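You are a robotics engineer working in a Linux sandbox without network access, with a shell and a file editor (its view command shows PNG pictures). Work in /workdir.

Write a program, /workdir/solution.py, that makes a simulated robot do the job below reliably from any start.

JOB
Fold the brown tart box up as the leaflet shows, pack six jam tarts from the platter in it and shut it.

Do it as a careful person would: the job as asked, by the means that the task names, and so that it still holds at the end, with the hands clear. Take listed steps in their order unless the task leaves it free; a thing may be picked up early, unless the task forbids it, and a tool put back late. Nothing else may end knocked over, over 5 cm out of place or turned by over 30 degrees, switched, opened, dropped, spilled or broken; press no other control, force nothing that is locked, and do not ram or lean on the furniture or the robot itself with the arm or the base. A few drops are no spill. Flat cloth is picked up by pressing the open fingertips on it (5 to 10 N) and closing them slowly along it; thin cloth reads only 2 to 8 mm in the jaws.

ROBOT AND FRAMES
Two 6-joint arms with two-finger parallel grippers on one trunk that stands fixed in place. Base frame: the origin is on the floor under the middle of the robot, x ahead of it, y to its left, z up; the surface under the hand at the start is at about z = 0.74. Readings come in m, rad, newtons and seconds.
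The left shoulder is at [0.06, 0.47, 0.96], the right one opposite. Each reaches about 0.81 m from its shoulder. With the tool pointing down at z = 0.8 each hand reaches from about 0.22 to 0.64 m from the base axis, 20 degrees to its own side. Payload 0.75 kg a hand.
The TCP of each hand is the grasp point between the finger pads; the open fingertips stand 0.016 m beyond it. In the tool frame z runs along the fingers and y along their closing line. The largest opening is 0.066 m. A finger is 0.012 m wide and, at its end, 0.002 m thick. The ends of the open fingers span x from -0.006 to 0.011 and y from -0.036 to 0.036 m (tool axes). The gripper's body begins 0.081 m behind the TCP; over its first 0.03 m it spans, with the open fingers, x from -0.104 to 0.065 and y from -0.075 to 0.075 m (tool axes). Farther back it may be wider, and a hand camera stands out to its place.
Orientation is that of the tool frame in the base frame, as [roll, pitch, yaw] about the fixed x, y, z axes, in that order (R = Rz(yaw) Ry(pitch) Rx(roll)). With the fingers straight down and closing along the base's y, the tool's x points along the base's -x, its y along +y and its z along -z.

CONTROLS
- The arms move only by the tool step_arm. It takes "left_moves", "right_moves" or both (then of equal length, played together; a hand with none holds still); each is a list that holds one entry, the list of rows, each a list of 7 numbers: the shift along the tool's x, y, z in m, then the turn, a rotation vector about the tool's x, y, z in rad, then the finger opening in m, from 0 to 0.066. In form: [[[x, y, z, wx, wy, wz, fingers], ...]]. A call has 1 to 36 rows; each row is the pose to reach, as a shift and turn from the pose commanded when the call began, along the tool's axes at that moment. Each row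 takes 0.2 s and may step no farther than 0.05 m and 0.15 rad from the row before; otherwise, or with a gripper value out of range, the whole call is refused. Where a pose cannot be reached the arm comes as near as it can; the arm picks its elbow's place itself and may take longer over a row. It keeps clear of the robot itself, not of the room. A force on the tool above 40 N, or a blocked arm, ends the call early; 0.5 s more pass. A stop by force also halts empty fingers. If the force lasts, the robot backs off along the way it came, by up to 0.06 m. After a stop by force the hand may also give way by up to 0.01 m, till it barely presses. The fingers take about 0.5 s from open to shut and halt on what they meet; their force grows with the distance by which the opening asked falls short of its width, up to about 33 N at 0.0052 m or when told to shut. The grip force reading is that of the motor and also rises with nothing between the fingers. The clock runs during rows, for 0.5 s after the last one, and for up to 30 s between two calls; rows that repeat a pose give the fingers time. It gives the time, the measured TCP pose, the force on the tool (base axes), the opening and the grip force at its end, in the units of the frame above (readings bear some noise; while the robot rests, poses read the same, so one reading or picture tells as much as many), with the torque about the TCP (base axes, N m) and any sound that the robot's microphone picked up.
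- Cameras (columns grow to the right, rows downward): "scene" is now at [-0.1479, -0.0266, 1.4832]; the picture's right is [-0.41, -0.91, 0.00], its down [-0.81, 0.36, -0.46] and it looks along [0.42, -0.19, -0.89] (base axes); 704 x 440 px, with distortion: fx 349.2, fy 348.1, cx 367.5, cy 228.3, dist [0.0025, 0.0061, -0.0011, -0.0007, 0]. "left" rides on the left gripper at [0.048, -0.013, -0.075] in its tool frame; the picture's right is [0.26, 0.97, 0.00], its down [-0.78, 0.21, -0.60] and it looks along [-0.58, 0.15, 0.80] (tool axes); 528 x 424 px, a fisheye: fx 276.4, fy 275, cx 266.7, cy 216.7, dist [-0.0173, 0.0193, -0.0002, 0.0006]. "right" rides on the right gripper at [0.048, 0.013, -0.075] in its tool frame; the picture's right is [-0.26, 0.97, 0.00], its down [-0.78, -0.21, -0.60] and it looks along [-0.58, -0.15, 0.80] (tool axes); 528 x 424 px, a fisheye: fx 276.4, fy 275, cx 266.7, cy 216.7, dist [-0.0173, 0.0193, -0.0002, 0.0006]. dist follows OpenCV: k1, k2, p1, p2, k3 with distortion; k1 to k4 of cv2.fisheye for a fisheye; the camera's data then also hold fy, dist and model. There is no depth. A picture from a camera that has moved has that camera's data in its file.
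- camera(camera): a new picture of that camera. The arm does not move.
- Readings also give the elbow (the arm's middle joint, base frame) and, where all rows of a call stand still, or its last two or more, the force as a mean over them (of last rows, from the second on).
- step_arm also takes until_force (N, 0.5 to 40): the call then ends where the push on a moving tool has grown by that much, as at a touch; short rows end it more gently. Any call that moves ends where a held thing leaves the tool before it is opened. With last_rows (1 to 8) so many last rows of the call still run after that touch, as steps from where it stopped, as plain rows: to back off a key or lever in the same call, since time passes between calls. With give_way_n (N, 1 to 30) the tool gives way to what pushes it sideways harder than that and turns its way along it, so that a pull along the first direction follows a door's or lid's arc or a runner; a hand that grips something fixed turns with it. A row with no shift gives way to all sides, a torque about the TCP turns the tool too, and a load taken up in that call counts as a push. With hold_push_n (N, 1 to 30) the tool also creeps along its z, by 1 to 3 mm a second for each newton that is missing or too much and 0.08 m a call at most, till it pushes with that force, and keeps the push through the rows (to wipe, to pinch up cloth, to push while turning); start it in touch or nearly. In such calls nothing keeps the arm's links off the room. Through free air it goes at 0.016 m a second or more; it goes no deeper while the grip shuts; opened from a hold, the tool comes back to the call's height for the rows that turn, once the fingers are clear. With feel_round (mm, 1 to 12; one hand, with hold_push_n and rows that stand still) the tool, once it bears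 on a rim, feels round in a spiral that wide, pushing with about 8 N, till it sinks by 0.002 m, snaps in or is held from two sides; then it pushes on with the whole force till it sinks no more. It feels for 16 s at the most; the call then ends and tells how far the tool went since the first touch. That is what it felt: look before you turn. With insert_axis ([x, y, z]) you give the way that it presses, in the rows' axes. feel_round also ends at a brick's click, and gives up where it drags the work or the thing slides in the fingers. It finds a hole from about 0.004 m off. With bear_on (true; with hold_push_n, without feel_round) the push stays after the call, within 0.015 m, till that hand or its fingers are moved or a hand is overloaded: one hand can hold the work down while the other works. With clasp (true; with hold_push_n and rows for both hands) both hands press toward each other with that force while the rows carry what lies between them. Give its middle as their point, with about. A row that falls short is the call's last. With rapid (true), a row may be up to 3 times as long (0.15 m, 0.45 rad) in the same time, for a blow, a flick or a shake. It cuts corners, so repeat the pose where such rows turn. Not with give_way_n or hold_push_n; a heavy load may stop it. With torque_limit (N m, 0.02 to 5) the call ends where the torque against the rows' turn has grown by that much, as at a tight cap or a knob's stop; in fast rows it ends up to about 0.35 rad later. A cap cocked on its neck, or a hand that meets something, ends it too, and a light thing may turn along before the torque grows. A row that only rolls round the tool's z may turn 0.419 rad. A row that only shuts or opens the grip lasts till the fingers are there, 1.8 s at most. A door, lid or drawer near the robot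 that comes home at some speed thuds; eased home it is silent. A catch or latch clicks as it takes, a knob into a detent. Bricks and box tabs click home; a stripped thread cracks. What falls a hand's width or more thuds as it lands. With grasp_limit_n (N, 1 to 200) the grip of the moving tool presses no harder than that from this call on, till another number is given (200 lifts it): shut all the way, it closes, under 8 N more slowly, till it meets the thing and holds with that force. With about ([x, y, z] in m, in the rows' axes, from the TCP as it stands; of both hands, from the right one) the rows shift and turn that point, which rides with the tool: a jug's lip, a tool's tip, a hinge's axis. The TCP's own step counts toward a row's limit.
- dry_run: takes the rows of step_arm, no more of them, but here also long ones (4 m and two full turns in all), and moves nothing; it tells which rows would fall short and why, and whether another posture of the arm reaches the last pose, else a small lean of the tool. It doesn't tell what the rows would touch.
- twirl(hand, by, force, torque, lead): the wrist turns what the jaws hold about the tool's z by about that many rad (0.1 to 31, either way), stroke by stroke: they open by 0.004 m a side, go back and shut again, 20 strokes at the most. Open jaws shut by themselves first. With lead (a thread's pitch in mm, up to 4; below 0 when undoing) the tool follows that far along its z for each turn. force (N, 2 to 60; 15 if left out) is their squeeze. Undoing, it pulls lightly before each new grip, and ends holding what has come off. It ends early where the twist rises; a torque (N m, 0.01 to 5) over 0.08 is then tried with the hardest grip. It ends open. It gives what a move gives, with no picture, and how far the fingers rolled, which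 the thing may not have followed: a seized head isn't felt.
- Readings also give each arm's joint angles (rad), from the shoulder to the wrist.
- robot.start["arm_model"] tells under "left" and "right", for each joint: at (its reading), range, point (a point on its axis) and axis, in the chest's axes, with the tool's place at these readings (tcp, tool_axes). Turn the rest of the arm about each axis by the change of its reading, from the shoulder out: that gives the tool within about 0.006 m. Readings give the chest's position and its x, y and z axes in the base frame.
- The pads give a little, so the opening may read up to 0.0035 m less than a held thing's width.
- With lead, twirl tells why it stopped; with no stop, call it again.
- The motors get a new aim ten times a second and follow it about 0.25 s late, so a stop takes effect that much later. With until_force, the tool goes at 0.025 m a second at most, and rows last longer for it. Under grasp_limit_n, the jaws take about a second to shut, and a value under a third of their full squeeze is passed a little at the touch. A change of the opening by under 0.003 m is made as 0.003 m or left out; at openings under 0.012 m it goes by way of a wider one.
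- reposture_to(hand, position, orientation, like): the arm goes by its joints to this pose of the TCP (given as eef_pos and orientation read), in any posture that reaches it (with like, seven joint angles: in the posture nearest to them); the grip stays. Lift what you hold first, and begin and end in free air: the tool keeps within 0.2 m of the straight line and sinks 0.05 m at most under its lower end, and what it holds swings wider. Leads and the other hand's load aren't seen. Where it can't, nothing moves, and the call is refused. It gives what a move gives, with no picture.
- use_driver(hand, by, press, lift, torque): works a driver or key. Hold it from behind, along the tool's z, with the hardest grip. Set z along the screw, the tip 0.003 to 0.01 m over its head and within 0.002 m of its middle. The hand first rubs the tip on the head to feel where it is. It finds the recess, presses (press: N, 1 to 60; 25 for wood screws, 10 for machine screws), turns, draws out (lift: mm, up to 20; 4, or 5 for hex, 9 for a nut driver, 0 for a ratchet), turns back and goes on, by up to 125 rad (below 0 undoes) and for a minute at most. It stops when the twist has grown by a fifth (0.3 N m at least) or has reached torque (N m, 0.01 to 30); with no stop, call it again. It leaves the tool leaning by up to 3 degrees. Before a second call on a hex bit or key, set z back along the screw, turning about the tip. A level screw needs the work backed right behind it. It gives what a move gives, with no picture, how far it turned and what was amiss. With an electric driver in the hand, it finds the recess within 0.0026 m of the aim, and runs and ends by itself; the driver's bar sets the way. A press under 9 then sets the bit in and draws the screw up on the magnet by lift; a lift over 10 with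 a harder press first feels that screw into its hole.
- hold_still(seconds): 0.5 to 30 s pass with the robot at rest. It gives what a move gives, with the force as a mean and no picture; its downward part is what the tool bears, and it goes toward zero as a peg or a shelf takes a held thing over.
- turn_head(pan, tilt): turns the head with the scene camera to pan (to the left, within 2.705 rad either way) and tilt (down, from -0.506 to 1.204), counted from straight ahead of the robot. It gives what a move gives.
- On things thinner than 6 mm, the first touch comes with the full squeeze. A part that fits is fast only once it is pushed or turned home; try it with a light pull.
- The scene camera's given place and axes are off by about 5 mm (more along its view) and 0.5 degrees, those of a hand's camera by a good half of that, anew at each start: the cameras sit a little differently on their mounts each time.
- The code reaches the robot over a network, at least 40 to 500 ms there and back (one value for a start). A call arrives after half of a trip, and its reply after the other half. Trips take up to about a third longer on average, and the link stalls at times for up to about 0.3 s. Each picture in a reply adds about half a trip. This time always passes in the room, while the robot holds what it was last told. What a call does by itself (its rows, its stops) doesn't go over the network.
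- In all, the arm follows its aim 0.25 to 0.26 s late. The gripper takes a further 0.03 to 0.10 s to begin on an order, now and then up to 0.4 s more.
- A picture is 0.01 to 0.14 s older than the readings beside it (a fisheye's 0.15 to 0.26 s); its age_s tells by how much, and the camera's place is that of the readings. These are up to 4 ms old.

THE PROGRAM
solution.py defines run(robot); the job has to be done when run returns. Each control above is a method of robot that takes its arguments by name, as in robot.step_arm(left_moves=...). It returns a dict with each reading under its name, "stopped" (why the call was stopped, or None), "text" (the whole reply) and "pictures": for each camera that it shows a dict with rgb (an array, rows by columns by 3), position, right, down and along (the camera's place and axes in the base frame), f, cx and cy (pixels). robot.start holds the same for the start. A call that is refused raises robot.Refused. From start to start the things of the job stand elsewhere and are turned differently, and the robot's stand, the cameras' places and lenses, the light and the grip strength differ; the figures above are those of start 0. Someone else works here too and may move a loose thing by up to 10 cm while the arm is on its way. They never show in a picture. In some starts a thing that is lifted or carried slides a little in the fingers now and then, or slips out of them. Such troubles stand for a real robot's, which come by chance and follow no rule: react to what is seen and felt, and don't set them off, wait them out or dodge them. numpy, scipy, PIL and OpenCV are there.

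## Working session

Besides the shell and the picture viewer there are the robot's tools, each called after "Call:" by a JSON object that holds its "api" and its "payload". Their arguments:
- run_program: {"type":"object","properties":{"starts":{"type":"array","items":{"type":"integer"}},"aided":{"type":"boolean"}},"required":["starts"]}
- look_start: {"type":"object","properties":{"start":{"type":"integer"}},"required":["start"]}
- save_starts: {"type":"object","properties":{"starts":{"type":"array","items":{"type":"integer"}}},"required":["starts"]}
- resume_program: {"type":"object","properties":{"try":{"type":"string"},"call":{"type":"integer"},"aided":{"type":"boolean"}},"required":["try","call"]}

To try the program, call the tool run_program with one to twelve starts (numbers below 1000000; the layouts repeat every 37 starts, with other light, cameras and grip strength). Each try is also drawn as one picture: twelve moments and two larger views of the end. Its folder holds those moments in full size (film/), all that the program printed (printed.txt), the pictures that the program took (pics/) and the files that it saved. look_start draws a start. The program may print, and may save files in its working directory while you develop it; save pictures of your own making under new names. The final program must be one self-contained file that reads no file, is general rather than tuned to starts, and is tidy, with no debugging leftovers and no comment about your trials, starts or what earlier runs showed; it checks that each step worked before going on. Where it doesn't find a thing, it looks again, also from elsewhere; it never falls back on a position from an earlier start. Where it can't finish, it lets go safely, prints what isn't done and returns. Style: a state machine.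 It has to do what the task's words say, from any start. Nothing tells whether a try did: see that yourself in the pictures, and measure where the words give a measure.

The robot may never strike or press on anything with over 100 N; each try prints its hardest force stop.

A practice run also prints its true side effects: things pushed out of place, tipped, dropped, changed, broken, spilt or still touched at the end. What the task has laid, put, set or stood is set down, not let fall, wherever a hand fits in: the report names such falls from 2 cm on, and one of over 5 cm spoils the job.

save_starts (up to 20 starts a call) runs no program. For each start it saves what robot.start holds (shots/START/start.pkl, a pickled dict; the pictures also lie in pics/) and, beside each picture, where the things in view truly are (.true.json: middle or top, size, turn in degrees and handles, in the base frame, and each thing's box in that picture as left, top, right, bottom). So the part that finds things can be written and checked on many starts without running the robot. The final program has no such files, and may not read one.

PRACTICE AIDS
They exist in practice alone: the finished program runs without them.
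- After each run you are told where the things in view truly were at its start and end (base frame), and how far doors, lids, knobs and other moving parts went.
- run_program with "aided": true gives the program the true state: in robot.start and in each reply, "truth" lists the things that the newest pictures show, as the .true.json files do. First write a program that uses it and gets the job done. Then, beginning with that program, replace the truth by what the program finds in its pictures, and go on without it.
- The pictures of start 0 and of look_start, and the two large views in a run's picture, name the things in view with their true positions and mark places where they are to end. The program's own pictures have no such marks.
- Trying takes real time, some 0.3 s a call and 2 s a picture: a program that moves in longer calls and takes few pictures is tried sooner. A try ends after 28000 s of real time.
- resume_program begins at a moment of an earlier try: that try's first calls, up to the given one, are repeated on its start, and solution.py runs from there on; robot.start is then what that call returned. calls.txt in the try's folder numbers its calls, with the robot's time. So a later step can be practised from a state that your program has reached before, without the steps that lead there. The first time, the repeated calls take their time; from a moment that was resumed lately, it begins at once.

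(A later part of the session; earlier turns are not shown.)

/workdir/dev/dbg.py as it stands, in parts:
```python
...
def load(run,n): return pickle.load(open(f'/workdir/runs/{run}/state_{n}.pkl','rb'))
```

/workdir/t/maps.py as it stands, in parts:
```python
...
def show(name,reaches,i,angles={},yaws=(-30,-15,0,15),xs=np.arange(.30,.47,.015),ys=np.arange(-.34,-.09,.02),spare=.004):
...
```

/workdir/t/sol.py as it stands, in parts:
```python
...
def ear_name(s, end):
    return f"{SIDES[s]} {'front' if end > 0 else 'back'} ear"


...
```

```bash
cd /workdir; cat src/n_*.py src/o_*.py
```

```text
# ---------------------------------------------------------------- the tarts
# Spots are where a tart's foot stands, in the base frame.

BOX_SPOTS = [(x, y) for y in (-60, -3, 54) for x in (37, -37)]
BOX_FLOOR = np.array(list(itertools.product(range(-52, 53, 3), range(-63, 55, 3))))
GENTLE = 3          # the squeeze for a tart
CARRY_HEIGHT = 54


def box_spot(scene, x, y):
    origin, axes = scene.frame
    return origin + axes @ (x, y, 3) * MM


def packed(scene, spot):
    """Whether a tart stands in the box, clear of where the wings and the flap come down."""
    x, y, _ = scene.in_box_frame(spot)
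    return abs(x) < 60 and -73 < y < 63


def free_spots(scene):
    """The places in the box that are still to be filled, shifted away from tarts that stand a little off theirs."""
    spots = np.array([box_spot(scene, x, y) for x, y in BOX_FLOOR])
    room = np.min([np.linalg.norm((spots - tart)[:, :2], axis=1) for tart in scene.tarts], axis=0) / MM
    free = []
    for place in BOX_SPOTS:
        shift = np.linalg.norm(BOX_FLOOR - place, axis=1)
        k = np.argmax(np.where(shift < 16, np.minimum(room, 56) - 0.3 * shift, 0))
        free += [spots[k]] * int(room[k] > 48)
    return free or [spots[room.argmax()]] * int(room.max() > 48)


def find_all_tarts(scene):
    """With the hands out of the way, looks for tarts on the platter, in the box and on the bench."""
    scene.park(*HANDS)
    scene.look()
    found = []
    for gaze in GAZES:
        if gaze is not GAZES[0]:
            scene.rig.turn_head(gaze)
        picture = scene.rig.picture("scene")
        scene.see_things(picture)
        for spot in find_tarts(picture, (0.15, -0.7), (0.8, 0.6), TABLE_Z + PLATTER_HEIGHT):
            height = 3 * MM if scene.holds(spot) else PLATTER_HEIGHT * (scene.platter.distance(spot) < 0.002)
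            spot = picture.eye + (spot + TART_HEIGHT * EZ - picture.eye) * (
                (TABLE_Z + height + TART_HEIGHT - picture.eye[2]) / (spot[2] + TART_HEIGHT - picture.eye[2]))
            if scene.leaflet is None or scene.leaflet.distance(spot) > 0.01:
                if all(np.linalg.norm((spot - other)[:2]) > 0.035 for other in found):
                    found.append(spot - TART_HEIGHT * EZ)
        if len(found) >= 6:
            break
    if gaze is not GAZES[0]:
        scene.rig.turn_head(GAZES[0])
    scene.tarts = found[:6]


def tart_hold(spot, bearing, lean, width, grip=None, lift=0):
    """The fingers about a tart, leaning toward a bearing."""
    out = rot_z(bearing) @ EX
    along = -(cosd(lean) * EZ + sind(lean) * out)
    return Hold((spot - BASE[0]) / MM + (12.5 + lift) * EZ + 7.5 * along, along, cross(EZ, out), width, grip=grip)


class Move:
    """How one hand carries a tart from one spot to another."""

    def __init__(self, hand, start, end, bearings, lean):
        self.hand, self.start, self.end, self.bearings, self.lean = hand, start, end, bearings, lean

    def at_start(self, width, grip=None, lift=0):
        return tart_hold(self.start, self.bearings[0], self.lean, width, grip, lift)

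    def at_end(self, width, grip=None, lift=0):
        return tart_hold(self.end, self.bearings[1], self.lean, width, grip, lift)

    def aloft(self):
        return [at(50, 0, CARRY_HEIGHT - (spot[2] - TABLE_Z) / MM)
                for at, spot in ((self.at_start, self.start), (self.at_end, self.end))]

    def reach(self):
        return Reach(self.hand, [self.at_start(66, lift=70), self.at_start(66), *self.aloft(), self.at_end(58, lift=1),
                                 self.at_end(58, lift=70)])

    def blocks(self, scene):
        others = [Tart(spot) for spot in scene.tarts if np.linalg.norm(spot - self.start) > 0.03]
        return [SHOULDER_PLATE] + [scene.leaflet] * bool(scene.leaflet) + box_blocks(scene.estimate.poses())[1:] + others


def plan_move(scene, hand, start, end, steepest):
    """The most upright way for a hand to carry a tart between two spots; None if there is none."""
    square = scene.estimate.place[2] + SIDE[hand] * np.pi / 2
    toward = [np.arctan2(*(shoulder(hand) - spot)[1::-1]) for spot in (start, end)]
    for lean in [lean for lean in (0, 10, 17, 24, 31, 37) if lean <= steepest]:
        options = []
        for bearings in itertools.product(*((square, (square + way) / 2, way) for way in toward)):
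            move = Move(hand, start, end, bearings, lean)
            best = move.reach().posture(BASE, move.blocks(scene), spare=0.003, gap=0.001)
            options += [(best[0], move)] if best else []
        if options:
            return max(options, key=lambda option: option[0])[1]
    return None


def next_move(scene):
    """Fills the spots that the left hand can't reach first, handing tarts on by way of spots that both reach."""
    def vacant(spot):
        return all(np.linalg.norm((spot - tart)[:2]) > 0.07 for tart in scene.tarts)

    def from_left(spot):
        return np.linalg.norm(spot - shoulder("left"))

    free = sorted(free_spots(scene), key=from_left, reverse=True)
    if not free:
        raise Trouble("there is no room for another tart in the box")
    loose = sorted((spot for spot in scene.tarts if not packed(scene, spot)), key=from_left, reverse=True)
    waiting = [spot for spot in scene.tarts if packed(scene, spot) and from_left(spot) < from_left(free[0]) - 0.02]
    on_platter = [scene.platter.centre + scene.platter.axes @ (x, y, PLATTER_HEIGHT)
                  for x in (-0.05, 0, 0.05) for y in np.linspace(-0.1, 0.1, 5)]
    relays = free[:0:-1][:2] + sorted(filter(vacant, on_platter),
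                                      key=lambda spot: np.linalg.norm(spot - shoulder("right")))[:2]
    for steepest in (24, 31, 37):
        for hand, starts in (("left", loose), ("right", loose + waiting)):
            for start in starts:
                move = plan_move(scene, hand, start, free[0], steepest)
                if move:
                    return move
        for relay in relays:
            if plan_move(scene, "right", relay, free[0], steepest):
                for start in loose:
                    move = plan_move(scene, "left", start, relay, steepest)
                    if move:
                        return move
    raise Trouble("no hand can bring a tart to its place")


def spot_tart(scene, hand, spot):
    """Where the hand's camera shows the tart that should stand at a spot."""
    found = find_tarts(scene.rig.picture(hand), spot[:2] - 0.07, spot[:2] + 0.07, spot[2])
    found = [tart for tart in found if np.linalg.norm(tart - spot) < 0.028]
    if not found:
        raise Trouble("a tart isn't where it should be")
    return found[0]


def move_tart(scene, move):
    hand, other = move.hand, scene.rig.arms[OTHER[move.hand]]
    if not move.reach().posture(BASE, [SHOULDER_PLATE], scene.other_arm(hand), gap=0.04):
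        scene.park(other.hand)
    work = Work(scene, move.reach(), BASE, move.blocks(scene))
    work.approach(move.at_start(66, lift=70), look=False)
    scene.tarts = [spot for spot in scene.tarts if spot is not move.start]
    move.start = spot_tart(scene, hand, move.start)
    work.arrive(move.at_start(66, lift=28))
    move.start = spot_tart(scene, hand, move.start)
    work.do([move.at_start(66, lift=28), move.at_start(66)])
    work.do([move.at_start(50, 0)] * 6, GENTLE)
    if not 36 < work.width < 52:
        raise Trouble("a tart slipped from the fingers")
    work.carry(move.aloft() + [move.at_end(50, 0, 25)], GENTLE, step=0.03)
    miss = (work.fingertip() - work.last.middle) * (1, 1, 0)
    work.carry([move.at_end(50, 0, lift).moved(-miss) for lift in (20, 8, 0.5)], GENTLE)
    if work.width < 30:
        raise Trouble("a tart slipped from the fingers")
    work.do([move.at_end(58, lift=0.5).moved(-miss)] * 3 + [move.at_end(58, lift=70)], rest=2)
    scene.tarts.append(spot_tart(scene, hand, move.end))


def pack_reaches():
    corner = Hold((-37, 53, 8), (0, -sind(24), -cosd(24)), EX, 58)
    return [Reach("left", [corner.moved(70 * EZ), corner]), brace_reach(CLEAR_OF_FLAP)] + shut_reaches()


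def lid_stands_open(scene):
    """Whether the scene camera sees tarts in the box."""
    middle = scene.frame[0][:2]
    spots = find_tarts(scene.rig.picture("scene"), middle - 0.12, middle + 0.12, TABLE_Z + 3 * MM)
    return sum(map(scene.holds, spots)) > 1
# ---------------------------------------------------------------- the job, as a state machine
# Each state looks at how far the job has got, does one piece of work and names the state that comes next.

CORNERS = ((-1, -1), (1, -1), (-1, 1))          # a side wall, and the end from which it can be raised
ONE_SIDE = {corner: Stage(side_reaches(*corner)) for corner in CORNERS}
OTHER_SIDE = {corner: Stage(side_reaches(*corner) + EAR_REACHES, (0.425, -0.21, -6), 0.06) for corner in CORNERS}
EARS = Stage(EAR_REACHES, (0.425, -0.21, -6), 0.08)
CREASES = Stage([FRONT_CREASE, curl_reach()], (0.425, -0.275, -3), 0.025)
FRONT = Stage(front_reaches() + [back_crease_reach()], (0.41, -0.19, -10), 0.012)
LID = Stage(LID_REACHES, (0.405, -0.155, 0), 0.025)
PACK = Stage(pack_reaches(), (0.385, -0.14, -3), 0.035)


def survey(scene):
    """Finds the flat blank, the platter and the leaflet."""
    for hand in HANDS:
        scene.rig.reposture(hand, PARK[hand])
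    blank = (0, None, None)
    for gaze in GAZES:
        scene.rig.turn_head(gaze)
        picture = scene.rig.picture("scene")
        scene.see_things(picture)
        blank = max(blank, find_blank(picture), key=lambda found: found[0])
        if blank[0] > 0.55 and scene.platter:
            scene.rig.turn_head(GAZES[0])
            scene.estimate.put_box((*blank[1], blank[2]), 12 * MM)
            scene.look()
            scene.bench_from = np.minimum(scene.bench_from, box_points(scene.estimate.poses()).min(0)[:2] - 0.035)
            return learn_right_arm
    raise Trouble("the blank or the platter can't be found")


def next_corner(scene):
    """The corner at which work on a side wall has been begun, or else the one that is best to reach; its stage."""
    def way(corner):
        place = stages[corner].choose(scene, ONE_SIDE[corner].reaches)
        return 1.0 if place is None else apart(place, scene.estimate.place) + 0.2 * (corner[1] > 0)

    low = [s for s in SIDES if scene.angles[SIDES[s] + " side"] < 66]
    stages = {corner: (OTHER_SIDE if len(low) == 1 else ONE_SIDE)[corner] for corner in CORNERS if corner[0] in low}
    corner = next((corner for corner in stages if stages[corner] is scene.stage), None) or min(stages, key=way)
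    return corner, stages[corner]


def learn_right_arm(scene):
    """Looks at the blank with the right hand's camera: from wherever it reaches, then from close by."""
    way = scene.in_box_frame(shoulder("right")) * (1, 1, 0)
    views = [((0, -60, 0) + unit(way) * max(np.linalg.norm(way) - 440, back) + height * EZ, (0, -60, 0), turn)
             for back, height, turn in ((20, 290, 0), (90, 220, 40), (130, 250, -30))]
    used = calibrate(scene, "right", views)
    if used:
        next_corner(scene)[1].make_room(scene)
    if used + calibrate(scene, "right", VIEWS["right"]) < 4:
        raise Trouble("the right hand's camera doesn't show the blank")
    return raise_sides


def raise_sides(scene):
    if all(scene.angles[SIDES[s] + " side"] >= 66 for s in SIDES):
        return fold_ears
    (s, end), stage = next_corner(scene)
    side, ear = scene.angles[SIDES[s] + " side"], scene.angles[ear_name(s, end)]
    if side < 29:
        kind = "wall" if side >= 9 else "lever" if ear >= 11 else "ear"
        stage.make_room(scene, pinch_reach(s, end, kind))
        pinch_up(scene, s, end, kind)
    else:
        stage.make_room(scene, crease_reach(s, end))
        crease_side(scene, s, end)
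    return raise_sides


def fold_ears(scene):
    for s, end in ((-1, -1), (-1, 1), (1, 1), (1, -1)):
        if scene.angles[ear_name(s, end)] < 54:
            EARS.make_room(scene, sweep_reach(s, end))
            sweep_ear(scene, s, end)
            return fold_ears
    return learn_left_arm


def learn_left_arm(scene):
    scene.park("right")
    scene.see_things(scene.rig.picture("scene"))
    EARS.make_room(scene, PIN_FRONT)
    scene.park("right")
    if calibrate(scene, "left", VIEWS["left"]) < 2:
        raise Trouble("the left hand's camera doesn't show the box")
    return square_back_ears


def square_back_ears(scene):
    for s in SIDES:
        ear = scene.angles[ear_name(s, -1)]
        if ear < 84:
            EARS.make_room(scene, squeeze_reach(s), PIN_FRONT)
            hold_box_down(scene, PIN_FRONT.pick(scene)[1])
            squeeze_ear(scene, s, 165 if ear < 76 else 170)
            return square_back_ears
    scene.park("left")
    return break_creases


def break_creases(scene):
    angles = scene.angles
    if angles["inner"] < 40 and angles["front"] < 13:
        CREASES.make_room(scene, FRONT_CREASE)
        break_front_crease(scene)
    elif angles["inner"] < 40:
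        CREASES.make_room(scene, curl_reach())
        curl_inner_wall(scene)
    elif angles["back"] < 15:
        FRONT.make_room(scene, back_crease_reach())
        break_back_crease(scene)
    else:
        return close_front
    return break_creases


def close_front(scene):
    FRONT.make_room(scene, *front_reaches())
    scene.clamp = roll_front_wall(scene)
    return latch_front


def latch_front(scene):
    if not latch_front_wall(scene, scene.clamp):
        raise Trouble("the front wall's tabs didn't click home")
    for fold, angle, spread in (("front", 89, 12), ("top", 85, 2), ("inner", 94, 2), ("far side", 89, 5),
                                ("near side", 89, 5)):
        scene.estimate.expect(fold, angle, spread)
    scene.look("right", 4 * MM)
    if scene.angles["front"] < 80:
        raise Trouble("the front wall sprang open again")
    for fold in ("front", "far side", "near side", "far front ear", "near front ear"):
        scene.estimate.expect(fold, 89.2, 0.5)
    return fold_lid


def fold_lid(scene):
    angles = scene.angles
    raised = angles["back"] + angles["lid"] > 12
    flat = [s for s in SIDES if angles[SIDES[s] + " wing"] < 42]
    slanted = [s for s in SIDES if angles[SIDES[s] + " wing"] < 86]
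    if not slanted and angles["flap"] > 40 and raised:
        return pack_tarts
    loose_flap = {"flap": (-12, 8)} if angles["flap"] < 20 else {}
    if flat and raised:
        holds, results = wing_twist(flat[0]), {SIDES[flat[0]] + " wing": (56, 12), "back": (angles["back"], 4),
                                               "lid": (-3, 3), **loose_flap}
    elif angles["flap"] <= 40 and raised:
        holds, results = flap_fold, {"flap": (51, 10), "back": (16, 6), "lid": (-2, 3)}
    elif slanted and not flat and angles["flap"] > 40:
        s = slanted[0]
        LID.make_room(scene, brace_reach(), hem_reach(s))
        hold_box_down(scene, brace_reach())
        hem_wing(scene, s, (171 if s > 0 else 175) + 4 * (angles[SIDES[s] + " wing"] > 75))
        return fold_lid
    else:
        holds, results = lid_lift, {"back": (21, 7), "lid": (-2, 3), "far wing": (angles["far wing"], 3)}
    reach = held_reach(holds(angles))
    LID.make_room(scene, brace_reach(), reach)
    hold_box_down(scene, brace_reach())
    fold_by_grip(scene, holds, results)
    return fold_lid


def count_tarts(scene):
    find_all_tarts(scene)
    if len(scene.tarts) < 6:
        raise Trouble("not all six tarts can be found")
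    return shut_lid if all(packed(scene, spot) for spot in scene.tarts) else place_tart


def pack_tarts(scene):
    scene.let_box_go()
    PACK.make_room(scene, *shut_reaches())
    return count_tarts


def place_tart(scene):
    if all(packed(scene, spot) for spot in scene.tarts):
        return count_tarts
    move_tart(scene, next_move(scene))
    return place_tart


def shut_lid(scene):
    PACK.make_room(scene, *shut_reaches(), brace_reach(CLEAR_OF_FLAP))
    hold_box_down(scene, brace_reach(CLEAR_OF_FLAP))
    left, right = swing_lid_over(scene)
    if not tuck_flap(left):
        raise Trouble("the flap doesn't go in")
    press_lid_home(left)
    right.do([backstop(15), backstop(15).drawn_back(100)], rest=2)
    return check_lid


def check_lid(scene):
    """With the hands clear, sees whether the lid stays shut; if not, which step has to be done again."""
    scene.park(*HANDS)
    if lid_stands_open(scene):
        if scene.angles["lid"] > 10:
            for fold, angle, spread in (("back", 49, 8), ("lid", 49, 8), ("flap", 40, 18)):
                scene.estimate.expect(fold, angle, spread)
        scene.look(spread=10 * MM)
        square = all(scene.angles[SIDES[s] + " wing"] > 86 for s in SIDES)
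        return count_tarts if square and scene.angles["flap"] > 35 else fold_lid
    for fold, angle, spread in (("back", 88, 2), ("lid", 87, 6), ("flap", 90, 3)):
        scene.estimate.expect(fold, angle, spread)
    scene.look(spread=8 * MM)
    work = Work(scene, lid_press_reach())
    work.approach(work.last)
    if scene.angles["back"] + scene.angles["lid"] > 174:
        scene.park("left")
        return None
    press_lid_again(work)
    return check_lid


# For each state: what isn't done if it fails, how often it may run, and the state to go on with after trouble.
STATES_OF_JOB = {
    survey: ("the things are not found", 2, survey),
    learn_right_arm: ("the box is not folded", 3, learn_right_arm),
    raise_sides: ("the side walls are not up", 26, raise_sides),
    fold_ears: ("the ears are not folded in", 14, fold_ears),
    learn_left_arm: ("the box is only partly folded", 3, learn_left_arm),
    square_back_ears: ("the back ears are not square", 10, square_back_ears),
    break_creases: ("the front wall is not up", 14, break_creases),
    close_front: ("the front wall is not latched", 3, close_front),
    latch_front: ("the front wall is not latched", 3, close_front),
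    fold_lid: ("the lid's wings and flap are not folded", 18, fold_lid),
    pack_tarts: ("the tarts are not packed", 3, pack_tarts),
    count_tarts: ("the tarts are not all packed", 12, count_tarts),
    place_tart: ("the tarts are not all packed", 34, count_tarts),
    shut_lid: ("the lid is not shut", 4, check_lid),
    check_lid: ("the lid may not be quite shut", 7, check_lid),
}


class Job:
    def __init__(self, robot):
        self.scene, self.state = Scene(robot), survey
        self.runs = dict.fromkeys(STATES_OF_JOB, 0)

    def step(self):
        """Runs the present state; after trouble the hands let go and the box is looked at afresh."""
        undone, most, fallback = STATES_OF_JOB[self.state]
        self.runs[self.state] += 1
        if self.runs[self.state] > most:
            print(f"Giving up: {undone}, and nothing after that is done.")
            self.state = None
            return self.attempt(self.scene.withdraw, lambda: self.scene.park(*HANDS))
        try:
            self.state = self.state(self.scene)
        except (Trouble, self.scene.rig.robot.Refused) as trouble:
            print(f"Trying again, as {trouble}.")
            self.state = fallback
            self.attempt(self.scene.withdraw)
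            if fallback is not survey:
                self.scene.estimate.doubt_folds()
                self.attempt(lambda: self.scene.look(spread=10 * MM))

    def attempt(self, *actions):
        for action in actions:
            try:
                action()
            except (Trouble, self.scene.rig.robot.Refused) as trouble:
                print(f"Going on, though {trouble}.")


def run(robot):
    job = Job(robot)
    while job.state:
        job.step()
```

```bash
cd /workdir; cat t/mock.py; cat dev/har.py
```

```text
from common import *
import sol, traceback
L=pickle.load(open('/workdir/t/layouts.pkl','rb'))
START=pickle.load(open('/workdir/shots/3/start.pkl','rb'))
class Refused(Exception): pass
class Fake:
    Refused=Refused
    def __init__(s):
        s.start=START;s.clock=0;s.calls=0;s.pics=0
        s.q={h:np.delete(START[h+'_joint angles'],2) for h in HANDS}
        s.cmd={h:s.q[h]-SAG*gravity_torque(h,s.q[h]) for h in HANDS}
        s.w={h:.066 for h in HANDS};s.worst=0
    def reply(s,text=''):
        r={'stopped':None,'text':text}
        for h in HANDS:
            q=s.rig.arms[h].aim;p,R=forward(h,q)
            r.update({h+'_eef_pos':p,h+'_orientation':Rotation.from_matrix(R).as_euler('xyz'),h+'_joint angles':np.insert(q,2,0),h+'_ft_force':[0,0,20],h+'_torque':[0,0,0],h+'_grip_width':s.w[h],h+'_gripper_force':0})
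        return r
    def step_arm(s,left_moves=None,right_moves=None,**o):
        names=[f.name for f in traceback.extract_stack()]
        held=.042 if 'move_tart' in names else .003
        text='click'
        for h,m in(('left',left_moves),('right',right_moves)):
            if m is None: continue
            rows=np.array(m[0]);assert 1<=len(rows)<=36
            last=np.zeros(7);p0,r0=forward(h,s.cmd[h]);q=s.cmd[h]
            for row in rows:
                assert np.linalg.norm(row[:3]-last[:3])<=.05 and np.linalg.norm(rotvec(rot(last[3:6]).T@rot(row[3:6])))<=.15,(row,last)
                assert 0<=row[6]<=.066
                last=row;qq=inverse(h,p0+r0@row[:3],r0@rot(row[3:6]),q)
                if abs(qq-q).max()>.9: print('   big joint step',h,(qq-q).round(2),names[-6:-2])
                if np.linalg.norm(forward(h,qq)[0]-p0-r0@row[:3])>.001 or joint_margin(qq)<0: print('   unreachable',h,names[-6:-2])
                q=qq
            s.cmd[h]=s.rig.arms[h].command.copy()
            if abs(q-s.cmd[h]).max()>.02: print('   branch differs',h,q,s.cmd[h],names[-6:-2])
            s.w[h]=max(rows[-1,6],.0095 if h=='left' and ('roll_front_wall' in names or 'latch_front_wall' in names) else held)
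            if 'pinch_up' in names and o.get('grasp_limit_n',200)<50: s.w[h]=min(.066,rows[-1,6]+.009)
        s.clock+=.2*len(rows)+.8;s.calls+=1
        return s.reply(text)
    def reposture_to(s,hand,like,**k):
        s.cmd[hand]=np.delete(like,2);s.clock+=3;return s.reply()
    def turn_head(s,**k): s.clock+=1.5;return s.reply()
def mock(i,verbose=False):
    l=L[i];robot=Fake();job=Job(robot);scene=job.scene;robot.rig=scene.rig
    def see(self,picture=None):
        centre,yaw=l["platter"];self.platter=self.platter or Block((*centre,TABLE_Z),rot_z(yaw),(*PLATTER_HALF,PLATTER_HEIGHT))
        if not self.tarts: self.tarts=[t.copy() for t in l['tarts'][:6]]
        foot,yaw=l['leaflet'];axes,(width,height)=leaflet_axes(yaw),LEAFLET_SIZE
        self.leaflet=Block((*foot,TABLE_Z)+axes@(0.045,0,height/2),axes,(0.05,width/2+0.005,height/2+0.005))
    def look(self,hand=None,spread=0): robot.pics+=1+bool(hand);robot.clock+=2
    Scene.see_things=see;Scene.look=look;Rig.picture=lambda s,c:None
    sol.find_blank=lambda p:(1,np.array(l['box'][0]),l['box'][1])
    class F:
        def __init__(s,*a): robot.pics+=2;robot.clock+=2
        def agreement(s): return [1,1]
    sol.Fit=F;Estimate.fit_fingers=lambda *a:2
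    sol.spot_tart=lambda scene,hand,spot:spot.copy()
    sol.find_all_tarts=lambda scene:scene.park(*HANDS);sol.lid_stands_open=lambda scene:False
    odrag=getattr(sol,'odrag',sol.move_box);sol.odrag=odrag;log=[]
    def drag(scene,target):
        log.append('%s(%.0f,%.0f,%.0f)'%(job.state.__name__[:6],target[0]*1e3,target[1]*1e3,target[2]/DEG));odrag(scene,target)
    sol.move_box=drag
    opush=getattr(sol,'opush',sol.push_platter);sol.opush=opush
    def push(scene):
        c=scene.platter.centre.copy();opush(scene);log.append('PUSH%s'%((scene.platter.centre-c)*1000).round()[:2])
    sol.push_platter=push
    oinit=getattr(sol,'oinit',Work.__init__);sol.oinit=oinit
    def init(self,*a):
        oinit(self,*a)
        if self.posture[4]<0: log.append('[neg %s]'%traceback.extract_stack()[-2].name)
    Work.__init__=init
    t0=time.process_time()
    while job.state:
        st=job.state;t=time.process_time();c=robot.clock
        try: job.runs[st]+=1;job.state=st(scene)
        except Trouble as e:
            print(i,'FAIL',st.__name__,e,[f.name for f in traceback.extract_tb(e.__traceback__)][1:],' '.join(log),flush=True);return
        if verbose: print('  ',st.__name__,'%.0f s robot, %.1f s cpu'%(robot.clock-c,time.process_time()-t))
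        if job.runs[st]>40: print(i,'LOOP',st.__name__);return
    print(i,'ok clock %.0f cpu %.0f pics %d tartmoves %d'%(robot.clock,time.process_time()-t0,robot.pics,job.runs[place_tart]-1),' '.join(log),flush=True)
if __name__=='__main__':
    ids=eval(sys.argv[1])
    for i in ids: mock(i,len(ids)==1)
"""Practice harness: logs, records pictures, saves and restores checkpoints."""
import os,sys,pickle,glob,time,traceback,zlib
import sol
from sol import *
np.set_printoptions(precision=1,suppress=True,linewidth=220)
TN={'left side':'far side','right side':'near side','left front ear':'far front ear','right front ear':'near front ear','left back ear':'far back ear','right back ear':'near back ear','front wall':'front','wall top':'top','inner wall':'inner','back wall':'back','lid':'lid','lid flap':'flap','left lid wing':'far wing','right lid wing':'near wing'}
def short(f): return ''.join(w[0] for w in f.split()) if ' ' in f else f[:3]
LOG=None
def log(*a):
    print('%4d %6.1f'%(SPY.n,SPY.clock),*a,file=LOG,flush=True)
class Spy:
    def __init__(s,robot,n=0):
        s._r=robot;s.n=n;s.start=robot.start;s.Refused=robot.Refused;s.truth={};s.fresh={};s.tarts=[];s.datas={};s.note(robot.start)
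    def note(s,r):
        s.last=r;s.clock=r.get('clock',getattr(s,'clock',0))
        if r.get('pictures') and r.get('truth'):
            for t in r['truth']:
                k=t['name'].replace('brown tart box ','');s.truth[k]=t;s.fresh[k]=t
            s.tarts=[t['centre'] for t in r['truth'] if t['name']=='jam tart']
    def __getattr__(s,k):
        f=getattr(s._r,k)
        def g(**a):
            try: r=f(**a)
            except s.Refused as e: s.n+=1;log('   REFUSED',k,e);raise
            s.n+=1;s.note(r)
            if k=='camera': s.datas[a['camera']]=r['pictures'][a['camera']]
            ex=[l[:160] for l in r['text'].split('\n') if any(w in l for w in('sound','click','thud','stopped','reach','heard'))]
            if ex: log('   !',k,ex)
            return r
        return g
def truth_now():
    T={TN[k]:t['now'] for k,t in SPY.fresh.items() if k in TN};b=SPY.fresh.get('brown tart box')
    return T,None if b is None else np.array([*b['centre'][:2],wrap(b['yaw']-180,360)*DEG,b['tilt']])
def T(tag='',cams=('scene','right','left'),need=('top','inner','front')):
    SPY.fresh={}
    for c in cams:
        SPY.camera(camera=c);A,b=truth_now()
        if all(k in A for k in need): break
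    log('  TRUE',tag,' '.join(short(f)+'%.0f'%v for f,v in A.items()),'' if b is None else b/[MM,MM,DEG,1]);return A
def patch():
    opic=Rig.picture
    def picture(self,camera):
        p=opic(self,camera);d=dict(SPY.datas[camera]);d.pop('rgb')
        p.rec=dict(camera=camera,data=d,n=SPY.n,joints=p.joints,tool=None if camera=='scene' else self.arms[camera].tool_reading,palette=self.palettes[camera],width=None if camera=='scene' else self.arms[camera].width,tarts=SPY.tarts)
        pickle.dump(p.rec,open('rec/p%04d.pkl'%SPY.n,'wb'));return p
    Rig.picture=picture
    ofit=Fit.__init__
    def fit(self,e,pictures):
        before=e.angles;p0=e.place;ofit(self,e,pictures);T,b=truth_now();A=e.angles
        pickle.dump(dict(prior=self.prior,x=e.x,cov=e.cov,pics=[p.rec['n'] for p in pictures],T=T,box=b),open('rec/f%04d_%d.pkl'%(SPY.n,len(glob.glob('rec/f%04d*'%SPY.n))),'wb'))
        s=' '.join(short(f)+'%.0f'%A[f]+('/%.0f'%T[f] if f in T else '')+('*' if f in T and abs(T[f]-A[f])>5 else '') for f in FOLDS if abs(A[f])>2.5 or abs(T.get(f,0))>2.5)
        log('  fit',''.join(p.camera[0] for p in pictures),(self.agreement()*100).round(),'at',e.place/[MM,MM,DEG],'err',None if b is None else (e.place-b[:3])/[MM,MM,DEG],'TILT %.0f'%b[3] if b is not None and b[3] else '',s)
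    Fit.__init__=fit
    olook=Scene.look
    def look(self,*a,**k): SPY.fresh={};return olook(self,*a,**k)
    Scene.look=look
    odo=Work.do
    def do(self,holds,*a,**k):
        try: return odo(self,holds,*a,**k)
        finally:
            f=[f for f in traceback.extract_stack()[:-1] if f.name not in('do','carry','arrive')][-1]
            log('    do',self.hand[0],f.name,f.lineno,'miss',self.fingertip()-self.last.middle,'w %.1f/%.0f'%(self.width,self.last.grip),'sq %.0f'%self.arm.squeeze,'F',(self.frame[1].T@self.arm.force).round())
    Work.do=do
    def logged(name):
        f=getattr(sol,name)
        def g(*a,**k):
            log(' >',name,*[x for x in a if isinstance(x,(int,float,str))],*[x*1000 for x in a if isinstance(x,np.ndarray)]);r=f(*a,**k)
            if isinstance(r,(bool,int,np.ndarray)): log(' <',name,r*1000 if isinstance(r,np.ndarray) else r,*([np.array(min(SPY.tarts,key=lambda t:np.linalg.norm(t-r)))*1000] if name=='spot_tart' and SPY.tarts else []))
            return r
        setattr(sol,name,g)
    for name in 'move_box calibrate pinch_up crease_side sweep_ear hold_box_down squeeze_ear break_front_crease curl_inner_wall break_back_crease roll_front_wall latch_front_wall fold_by_grip hem_wing swing_lid_over tuck_flap press_lid_home move_tart spot_tart'.split():
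        if hasattr(sol,name): logged(name)
    sol.print=lambda *a:(log('PRINT',*a),print(*a))
def key(r): return '%.1f_%08x'%(r['clock'],zlib.crc32(repr([list(r[h+'_joint angles']) for h in HANDS]).encode()))
def stages():
    S={k:v for k,v in vars(sol).items() if isinstance(v,Stage)}
    for k,d in vars(sol).items():
        if isinstance(d,dict) and k!='__builtins__': S.update({'%s%s'%(k,j):v for j,v in d.items() if isinstance(v,Stage)})
    return S
def save(job):
    sc=job.scene;stage=sc.stage;sc.stage=next((k for k,v in stages().items() if v is stage),None);sc.rig.robot=None
    try: pickle.dump((SPY.n,job),open('ck/%04d_%.1f_%s.pkl'%(SPY.n,SPY.clock,job.state.__name__),'wb'))
    finally: sc.stage=stage;sc.rig.robot=SPY
def rebuild(d,now):
    n=max(int(l.split()[0]) for l in open(d+'/log.txt') if l.split()[2:3]==['=='] and float(l.split()[1])<now+0.2)
    _,job=pickle.load(open(sorted(glob.glob(d+'/ck/*.pkl'))[0],'rb'));sc=job.scene;sc.rig.robot=SPY;SPY.n=n
    f=pickle.load(open([f for f in sorted(glob.glob(d+'/rec/f*.pkl')) if int(os.path.basename(f)[1:5])<=n][-1],'rb'))
    e=sc.estimate;e.x,e.cov=f['x'],f['cov'];e.last_seen=e.angles;sc.rig.take(SPY.start)
    for h in HANDS: sc.rig.arms[h].restart();sc.rig.arms[h].grip=sc.rig.arms[h].width
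    for h in HANDS: sc.rig.reposture(h,PARK[h])
    sc.see_things(sc.rig.picture('scene'));sc.look();job.state=close_front;log('rebuilt',d,n);return job
def main(robot,until=None,hook=None,source='*'):
    global SPY,LOG
    os.makedirs('ck',exist_ok=True);os.makedirs('rec',exist_ok=True);LOG=open('log.txt','w');SPY=Spy(robot);patch()
    if robot.start['clock']>0:
        start=os.getcwd().split('_start')[-1]
        now=robot.start['clock'];files=[f for f in sorted(glob.glob('/workdir/runs/%s_start%s/ck/*.pkl'%(source,start))) if -0.2<now-float(os.path.basename(f).split('_')[1])<4]
        if files:
            files.sort(key=lambda f:(f.split('/')[3],float(os.path.basename(f).split('_')[1]),os.path.getmtime(f)))
            SPY.n,job=pickle.load(open(files[-1],'rb'));sc=job.scene;sc.rig.robot=SPY;sc.stage=stages().get(sc.stage);log('resumed',files[-1],now)
        else: job=rebuild('/workdir/runs/136_start'+start,now)
        job.runs={s:0 for s in STATES_OF_JOB}
    else: job=Job(SPY)
    if hook: hook(job)
    while job.state:
        save(job);log('==',job.state.__name__)
        if until and until(job): log('stopped by harness');return
        try: job.step()
        except Exception: log(traceback.format_exc());raise
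    log('END')
```

```bash
cd /workdir/t; time python mock.py "[0]" 2>&1 | tail -50; cat maps.py; cat why.py; cat common.py; python - <<'E'
import pickle,numpy as np
L=pickle.load(open('/workdir/t/layouts.pkl','rb'))
for i in (0,33,12,30,13,19): print(i,{k:L[i][k] for k in ('box','platter','leaflet')})
E
```

```text
   survey 11 s robot, 0.0 s cpu
   learn_right_arm 52 s robot, 1.3 s cpu
   raise_sides 20 s robot, 0.1 s cpu
   raise_sides 20 s robot, 0.1 s cpu
   raise_sides 18 s robot, 0.1 s cpu
   raise_sides 18 s robot, 0.1 s cpu
   raise_sides 19 s robot, 0.1 s cpu
   raise_sides 57 s robot, 18.0 s cpu
   raise_sides 32 s robot, 7.3 s cpu
   raise_sides 18 s robot, 0.1 s cpu
   raise_sides 18 s robot, 0.1 s cpu
   raise_sides 19 s robot, 0.1 s cpu
   raise_sides 0 s robot, 0.0 s cpu
   fold_ears 17 s robot, 3.7 s cpu
   fold_ears 17 s robot, 0.1 s cpu
   fold_ears 33 s robot, 4.8 s cpu
   fold_ears 17 s robot, 0.1 s cpu
   fold_ears 0 s robot, 0.0 s cpu
   learn_left_arm 19 s robot, 0.1 s cpu
   square_back_ears 29 s robot, 0.1 s cpu
   square_back_ears 56 s robot, 6.3 s cpu
   square_back_ears 7 s robot, 0.0 s cpu
   break_creases 32 s robot, 2.1 s cpu
   break_creases 21 s robot, 0.1 s cpu
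   break_creases 41 s robot, 2.1 s cpu
   break_creases 0 s robot, 0.0 s cpu
   close_front 54 s robot, 0.4 s cpu
   latch_front 25 s robot, 0.1 s cpu
0 FAIL fold_lid the right hand finds no free way ['fold_lid', 'fold_by_grip', 'approach', 'travel', 'find_route'] learn_(290,-254,0) PUSH[ 0. 42.] raise_(395,-225,-6) raise_(395,-225,-4) fold_e(335,-240,-1) square(395,-225,-6) break_(320,-275,-3) break_(380,-190,-20) fold_l(330,-260,5)
from common import *
L=pickle.load(open('/workdir/t/layouts.pkl','rb'))
def blocks(i):
    l=L[i];centre,yaw=l['platter'];P=Block((*centre,TABLE_Z),rot_z(yaw),(*PLATTER_HALF,PLATTER_HEIGHT))
    foot,yaw=l['leaflet'];axes,(width,height)=leaflet_axes(yaw),LEAFLET_SIZE
    F=Block((*foot,TABLE_Z)+axes@(0.045,0,height/2),axes,(0.05,width/2+0.005,height/2+0.005))
    return [SHOULDER_PLATE,P,F]+[Tart(t) for t in l['tarts'][:6]]
def show(name,reaches,i,angles={},yaws=(-30,-15,0,15),xs=np.arange(.30,.47,.015),ys=np.arange(-.34,-.09,.02),spare=.004):
    B=blocks(i) if i is not None else [SHOULDER_PLATE]
    flat=box_points(panel_poses(BASE,angles))-BASE[0]
    print(name,'layout',i,'cols y',ys[-1].round(3),'..',ys[0],'yaws',yaws)
    for x in xs[::-1]:
        row=''
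        for yaw in yaws:
            for y in ys[::-1]:
                f=table_frame((x,y,yaw*DEG));R=reaches(f)
                if len(B)>1 and min(b.distance(f[0]+flat@f[1].T).min() for b in B[1:])<.008: row+='#';continue
                k=next((k for k,r in enumerate(R) if not r.posture(f,B,spare=spare)),None)
                row+='.' if k is None else '0123456789abcdefgh'[k]
            row+='  '
        print('  %.3f'%x,row)
UP={'far side':70,'near side':70,**{ear_name(s,e):63 for s in SIDES for e in (1,-1)}}
if __name__=='__main__':
    exec(sys.argv[1])
from maps import *
def why(reach,place,B=[SHOULDER_PLATE]):
    f=table_frame((place[0],place[1],place[2]*DEG));hand=reach.hand
    for turned in reach.ways:
        corners=[h.pose(f,turned) for h in reach.holds];q=None;Q=[]
        R=[np.linalg.norm(p-WRIST_TO_TCP*r[:,2]-shoulder(hand)) for p,r in corners]
        for c in corners: q=inverse(hand,*c,q);Q.append(q)
        Q=np.array(Q);W=[h.width*MM for h in reach.holds]
        print(place,'turned',turned,'reach',(np.array(R)*1000).round(),'slack',np.array([joint_margin(q)*100 for q in Q]).round(),'q3',(Q[:,3]*100).round(),'q4',(Q[:,4]*100).round(),'q5',(Q[:,5]*100).round(),'room',*[(clearance(hand,Q,W,[b])*1000).round() for b in B[:3]])
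if __name__=='__main__': exec(sys.argv[1])
import os,sys,pickle,glob,time,json
os.system('python /workdir/build.py /workdir/t/sol.py');sys.path.insert(0,'/workdir/t')
from sol import *
np.set_printoptions(precision=1,suppress=True,linewidth=220)
TN={'left side':'far side','right side':'near side','left front ear':'far front ear','right front ear':'near front ear','left back ear':'far back ear','right back ear':'near back ear','front wall':'front','wall top':'top','inner wall':'inner','back wall':'back','lid':'lid','lid flap':'flap','left lid wing':'far wing','right lid wing':'near wing'}
def overlay(rgb,sight,s=1.5,crop=True):
    p=sight.picture
    if p.camera=='scene': s*=2
    im=cv2.resize(np.array(rgb),None,fx=s,fy=s,interpolation=cv2.INTER_CUBIC)
    for u,m,o in zip(sight.pixels,sight.strength,sight.outline):
        cv2.circle(im,tuple(int(round(a)) for a in (u+.5)*s-.5),1,((0,0,255) if o else (0,255,255)) if m>.15 else (255,255,255) if m==0 else (255,0,0),-1)
    if p.camera=='scene':
        c=(np.median(sight.pixels,0)*s).astype(int);w,h=int(264*s/2),int(212*s/2)
        im=cv2.copyMakeBorder(im,h,h,w,w,0)[c[1]:c[1]+2*h,c[0]:c[0]+2*w][h//2:h//2+h,w//2:w//2+w]
    return im
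def grid(ims,cols,out='/tmp/m.png'):
    h=max(i.shape[0] for i in ims);w=max(i.shape[1] for i in ims);W=np.zeros((h*((len(ims)+cols-1)//cols),w*cols,3),np.uint8)
    for k,i in enumerate(ims): W[h*(k//cols):h*(k//cols)+i.shape[0],w*(k%cols):w*(k%cols)+i.shape[1]]=i
    cv2.imwrite(out,W[...,::-1])
0 {'box': ([0.305, -0.299], 0.0), 'platter': (array([0.438, 0.092]), np.float64(-0.9424777960769379)), 'leaflet': (array([ 0.52 , -0.364]), np.float64(0.024434609527920623))}
33 {'box': ([0.311, -0.258], -0.3665191429188092), 'platter': (array([0.394, 0.12 ]), np.float64(0.6806784082777885)), 'leaflet': (array([ 0.492, -0.386]), np.float64(-0.09861110273767959))}
12 {'box': ([0.381, -0.302], -0.5934119456780721), 'platter': (array([0.37 , 0.148]), np.float64(-0.47123889803846897)), 'leaflet': (array([ 0.579, -0.323]), np.float64(-0.001745329251994325))}
30 {'box': ([0.443, -0.324], -0.05235987755982989), 'platter': (array([0.394, 0.064]), np.float64(-1.3089969389957472)), 'leaflet': (array([ 0.623, -0.423]), np.float64(0.08377580409572782))}
13 {'box': ([0.477, -0.269], 0.3141592653589793), 'platter': (array([0.402, 0.12 ]), np.float64(-0.4188790204786391)), 'leaflet': (array([ 0.738, -0.259]), np.float64(-0.10908307824964557))}
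19 {'box': ([0.352, -0.292], -0.06981317007977318), 'platter': (array([0.374, 0.088]), np.float64(-1.413716694115407)), 'leaflet': (array([ 0.648, -0.283]), np.float64(0.09861110273767962))}
real	1m2.159s
user	1m1.043s
sys	0m0.163s
```

```bash
cd /workdir/t; cat > /tmp/a.py <<'E'
from maps import *
L[0]['platter']=(L[0]['platter'][0]+[0,.042],L[0]['platter'][1]);L[0]['tarts']=[t+[0,.042,0] for t in L[0]['tarts']]
A={'far side':89,'near side':89,'front':89,'top':85,'inner':94,'back':25,**{ear_name(s,e):89 for s in SIDES for e in (1,-1)}}
show('lid',lambda f:LID_REACHES,0,A,yaws=(-25,-15,-8,0,8),xs=np.arange(.30,.47,.015),ys=np.arange(-.26,-.03,.02))
E
time python /tmp/a.py 2>&1 || (cp /tmp/a.py a.py; time python a.py)
```

```text
Traceback (most recent call last):
  File "/tmp/a.py", line 1, in <module>
    from maps import *
ModuleNotFoundError: No module named 'maps'
lid layout 0 cols y -0.04 .. -0.26 yaws (-25, -15, -8, 0, 8)
  0.465 ############  ############  ############  ############  ############  
  0.450 ############  ############  ############  ############  ############  
  0.435 ############  ############  ############  ############  ############  
  0.420 ############  ############  ############  ############  ############  
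  0.405 ############  ############  #####3######  ############  ############  
  0.390 #####10#####  #####555####  #####5555000  ####22222200  ############  
  0.375 #####110####  #####5555000  ####55555500  #####2222200  ############  
  0.360 #####1110000  ####55555000  #####5555500  ####33333550  #####1122220  
  0.345 ####11110000  ####55555500  ####55555550  #####5555550  #####2222222  
  0.330 ####11111000  ####11555500  ####55555550  #####5555555  #####2222222  
  0.315 ####11111000  ####11111550  ####55555550  #####5555555  #####333333.  
  0.300 ###111111100  ####11111110  ####55555555  #####5555555  #####3333356  
real	0m0.051s
user	0m0.036s
sys	0m0.006s

real	0m7.372s
user	0m7.318s
sys	0m0.065s
```

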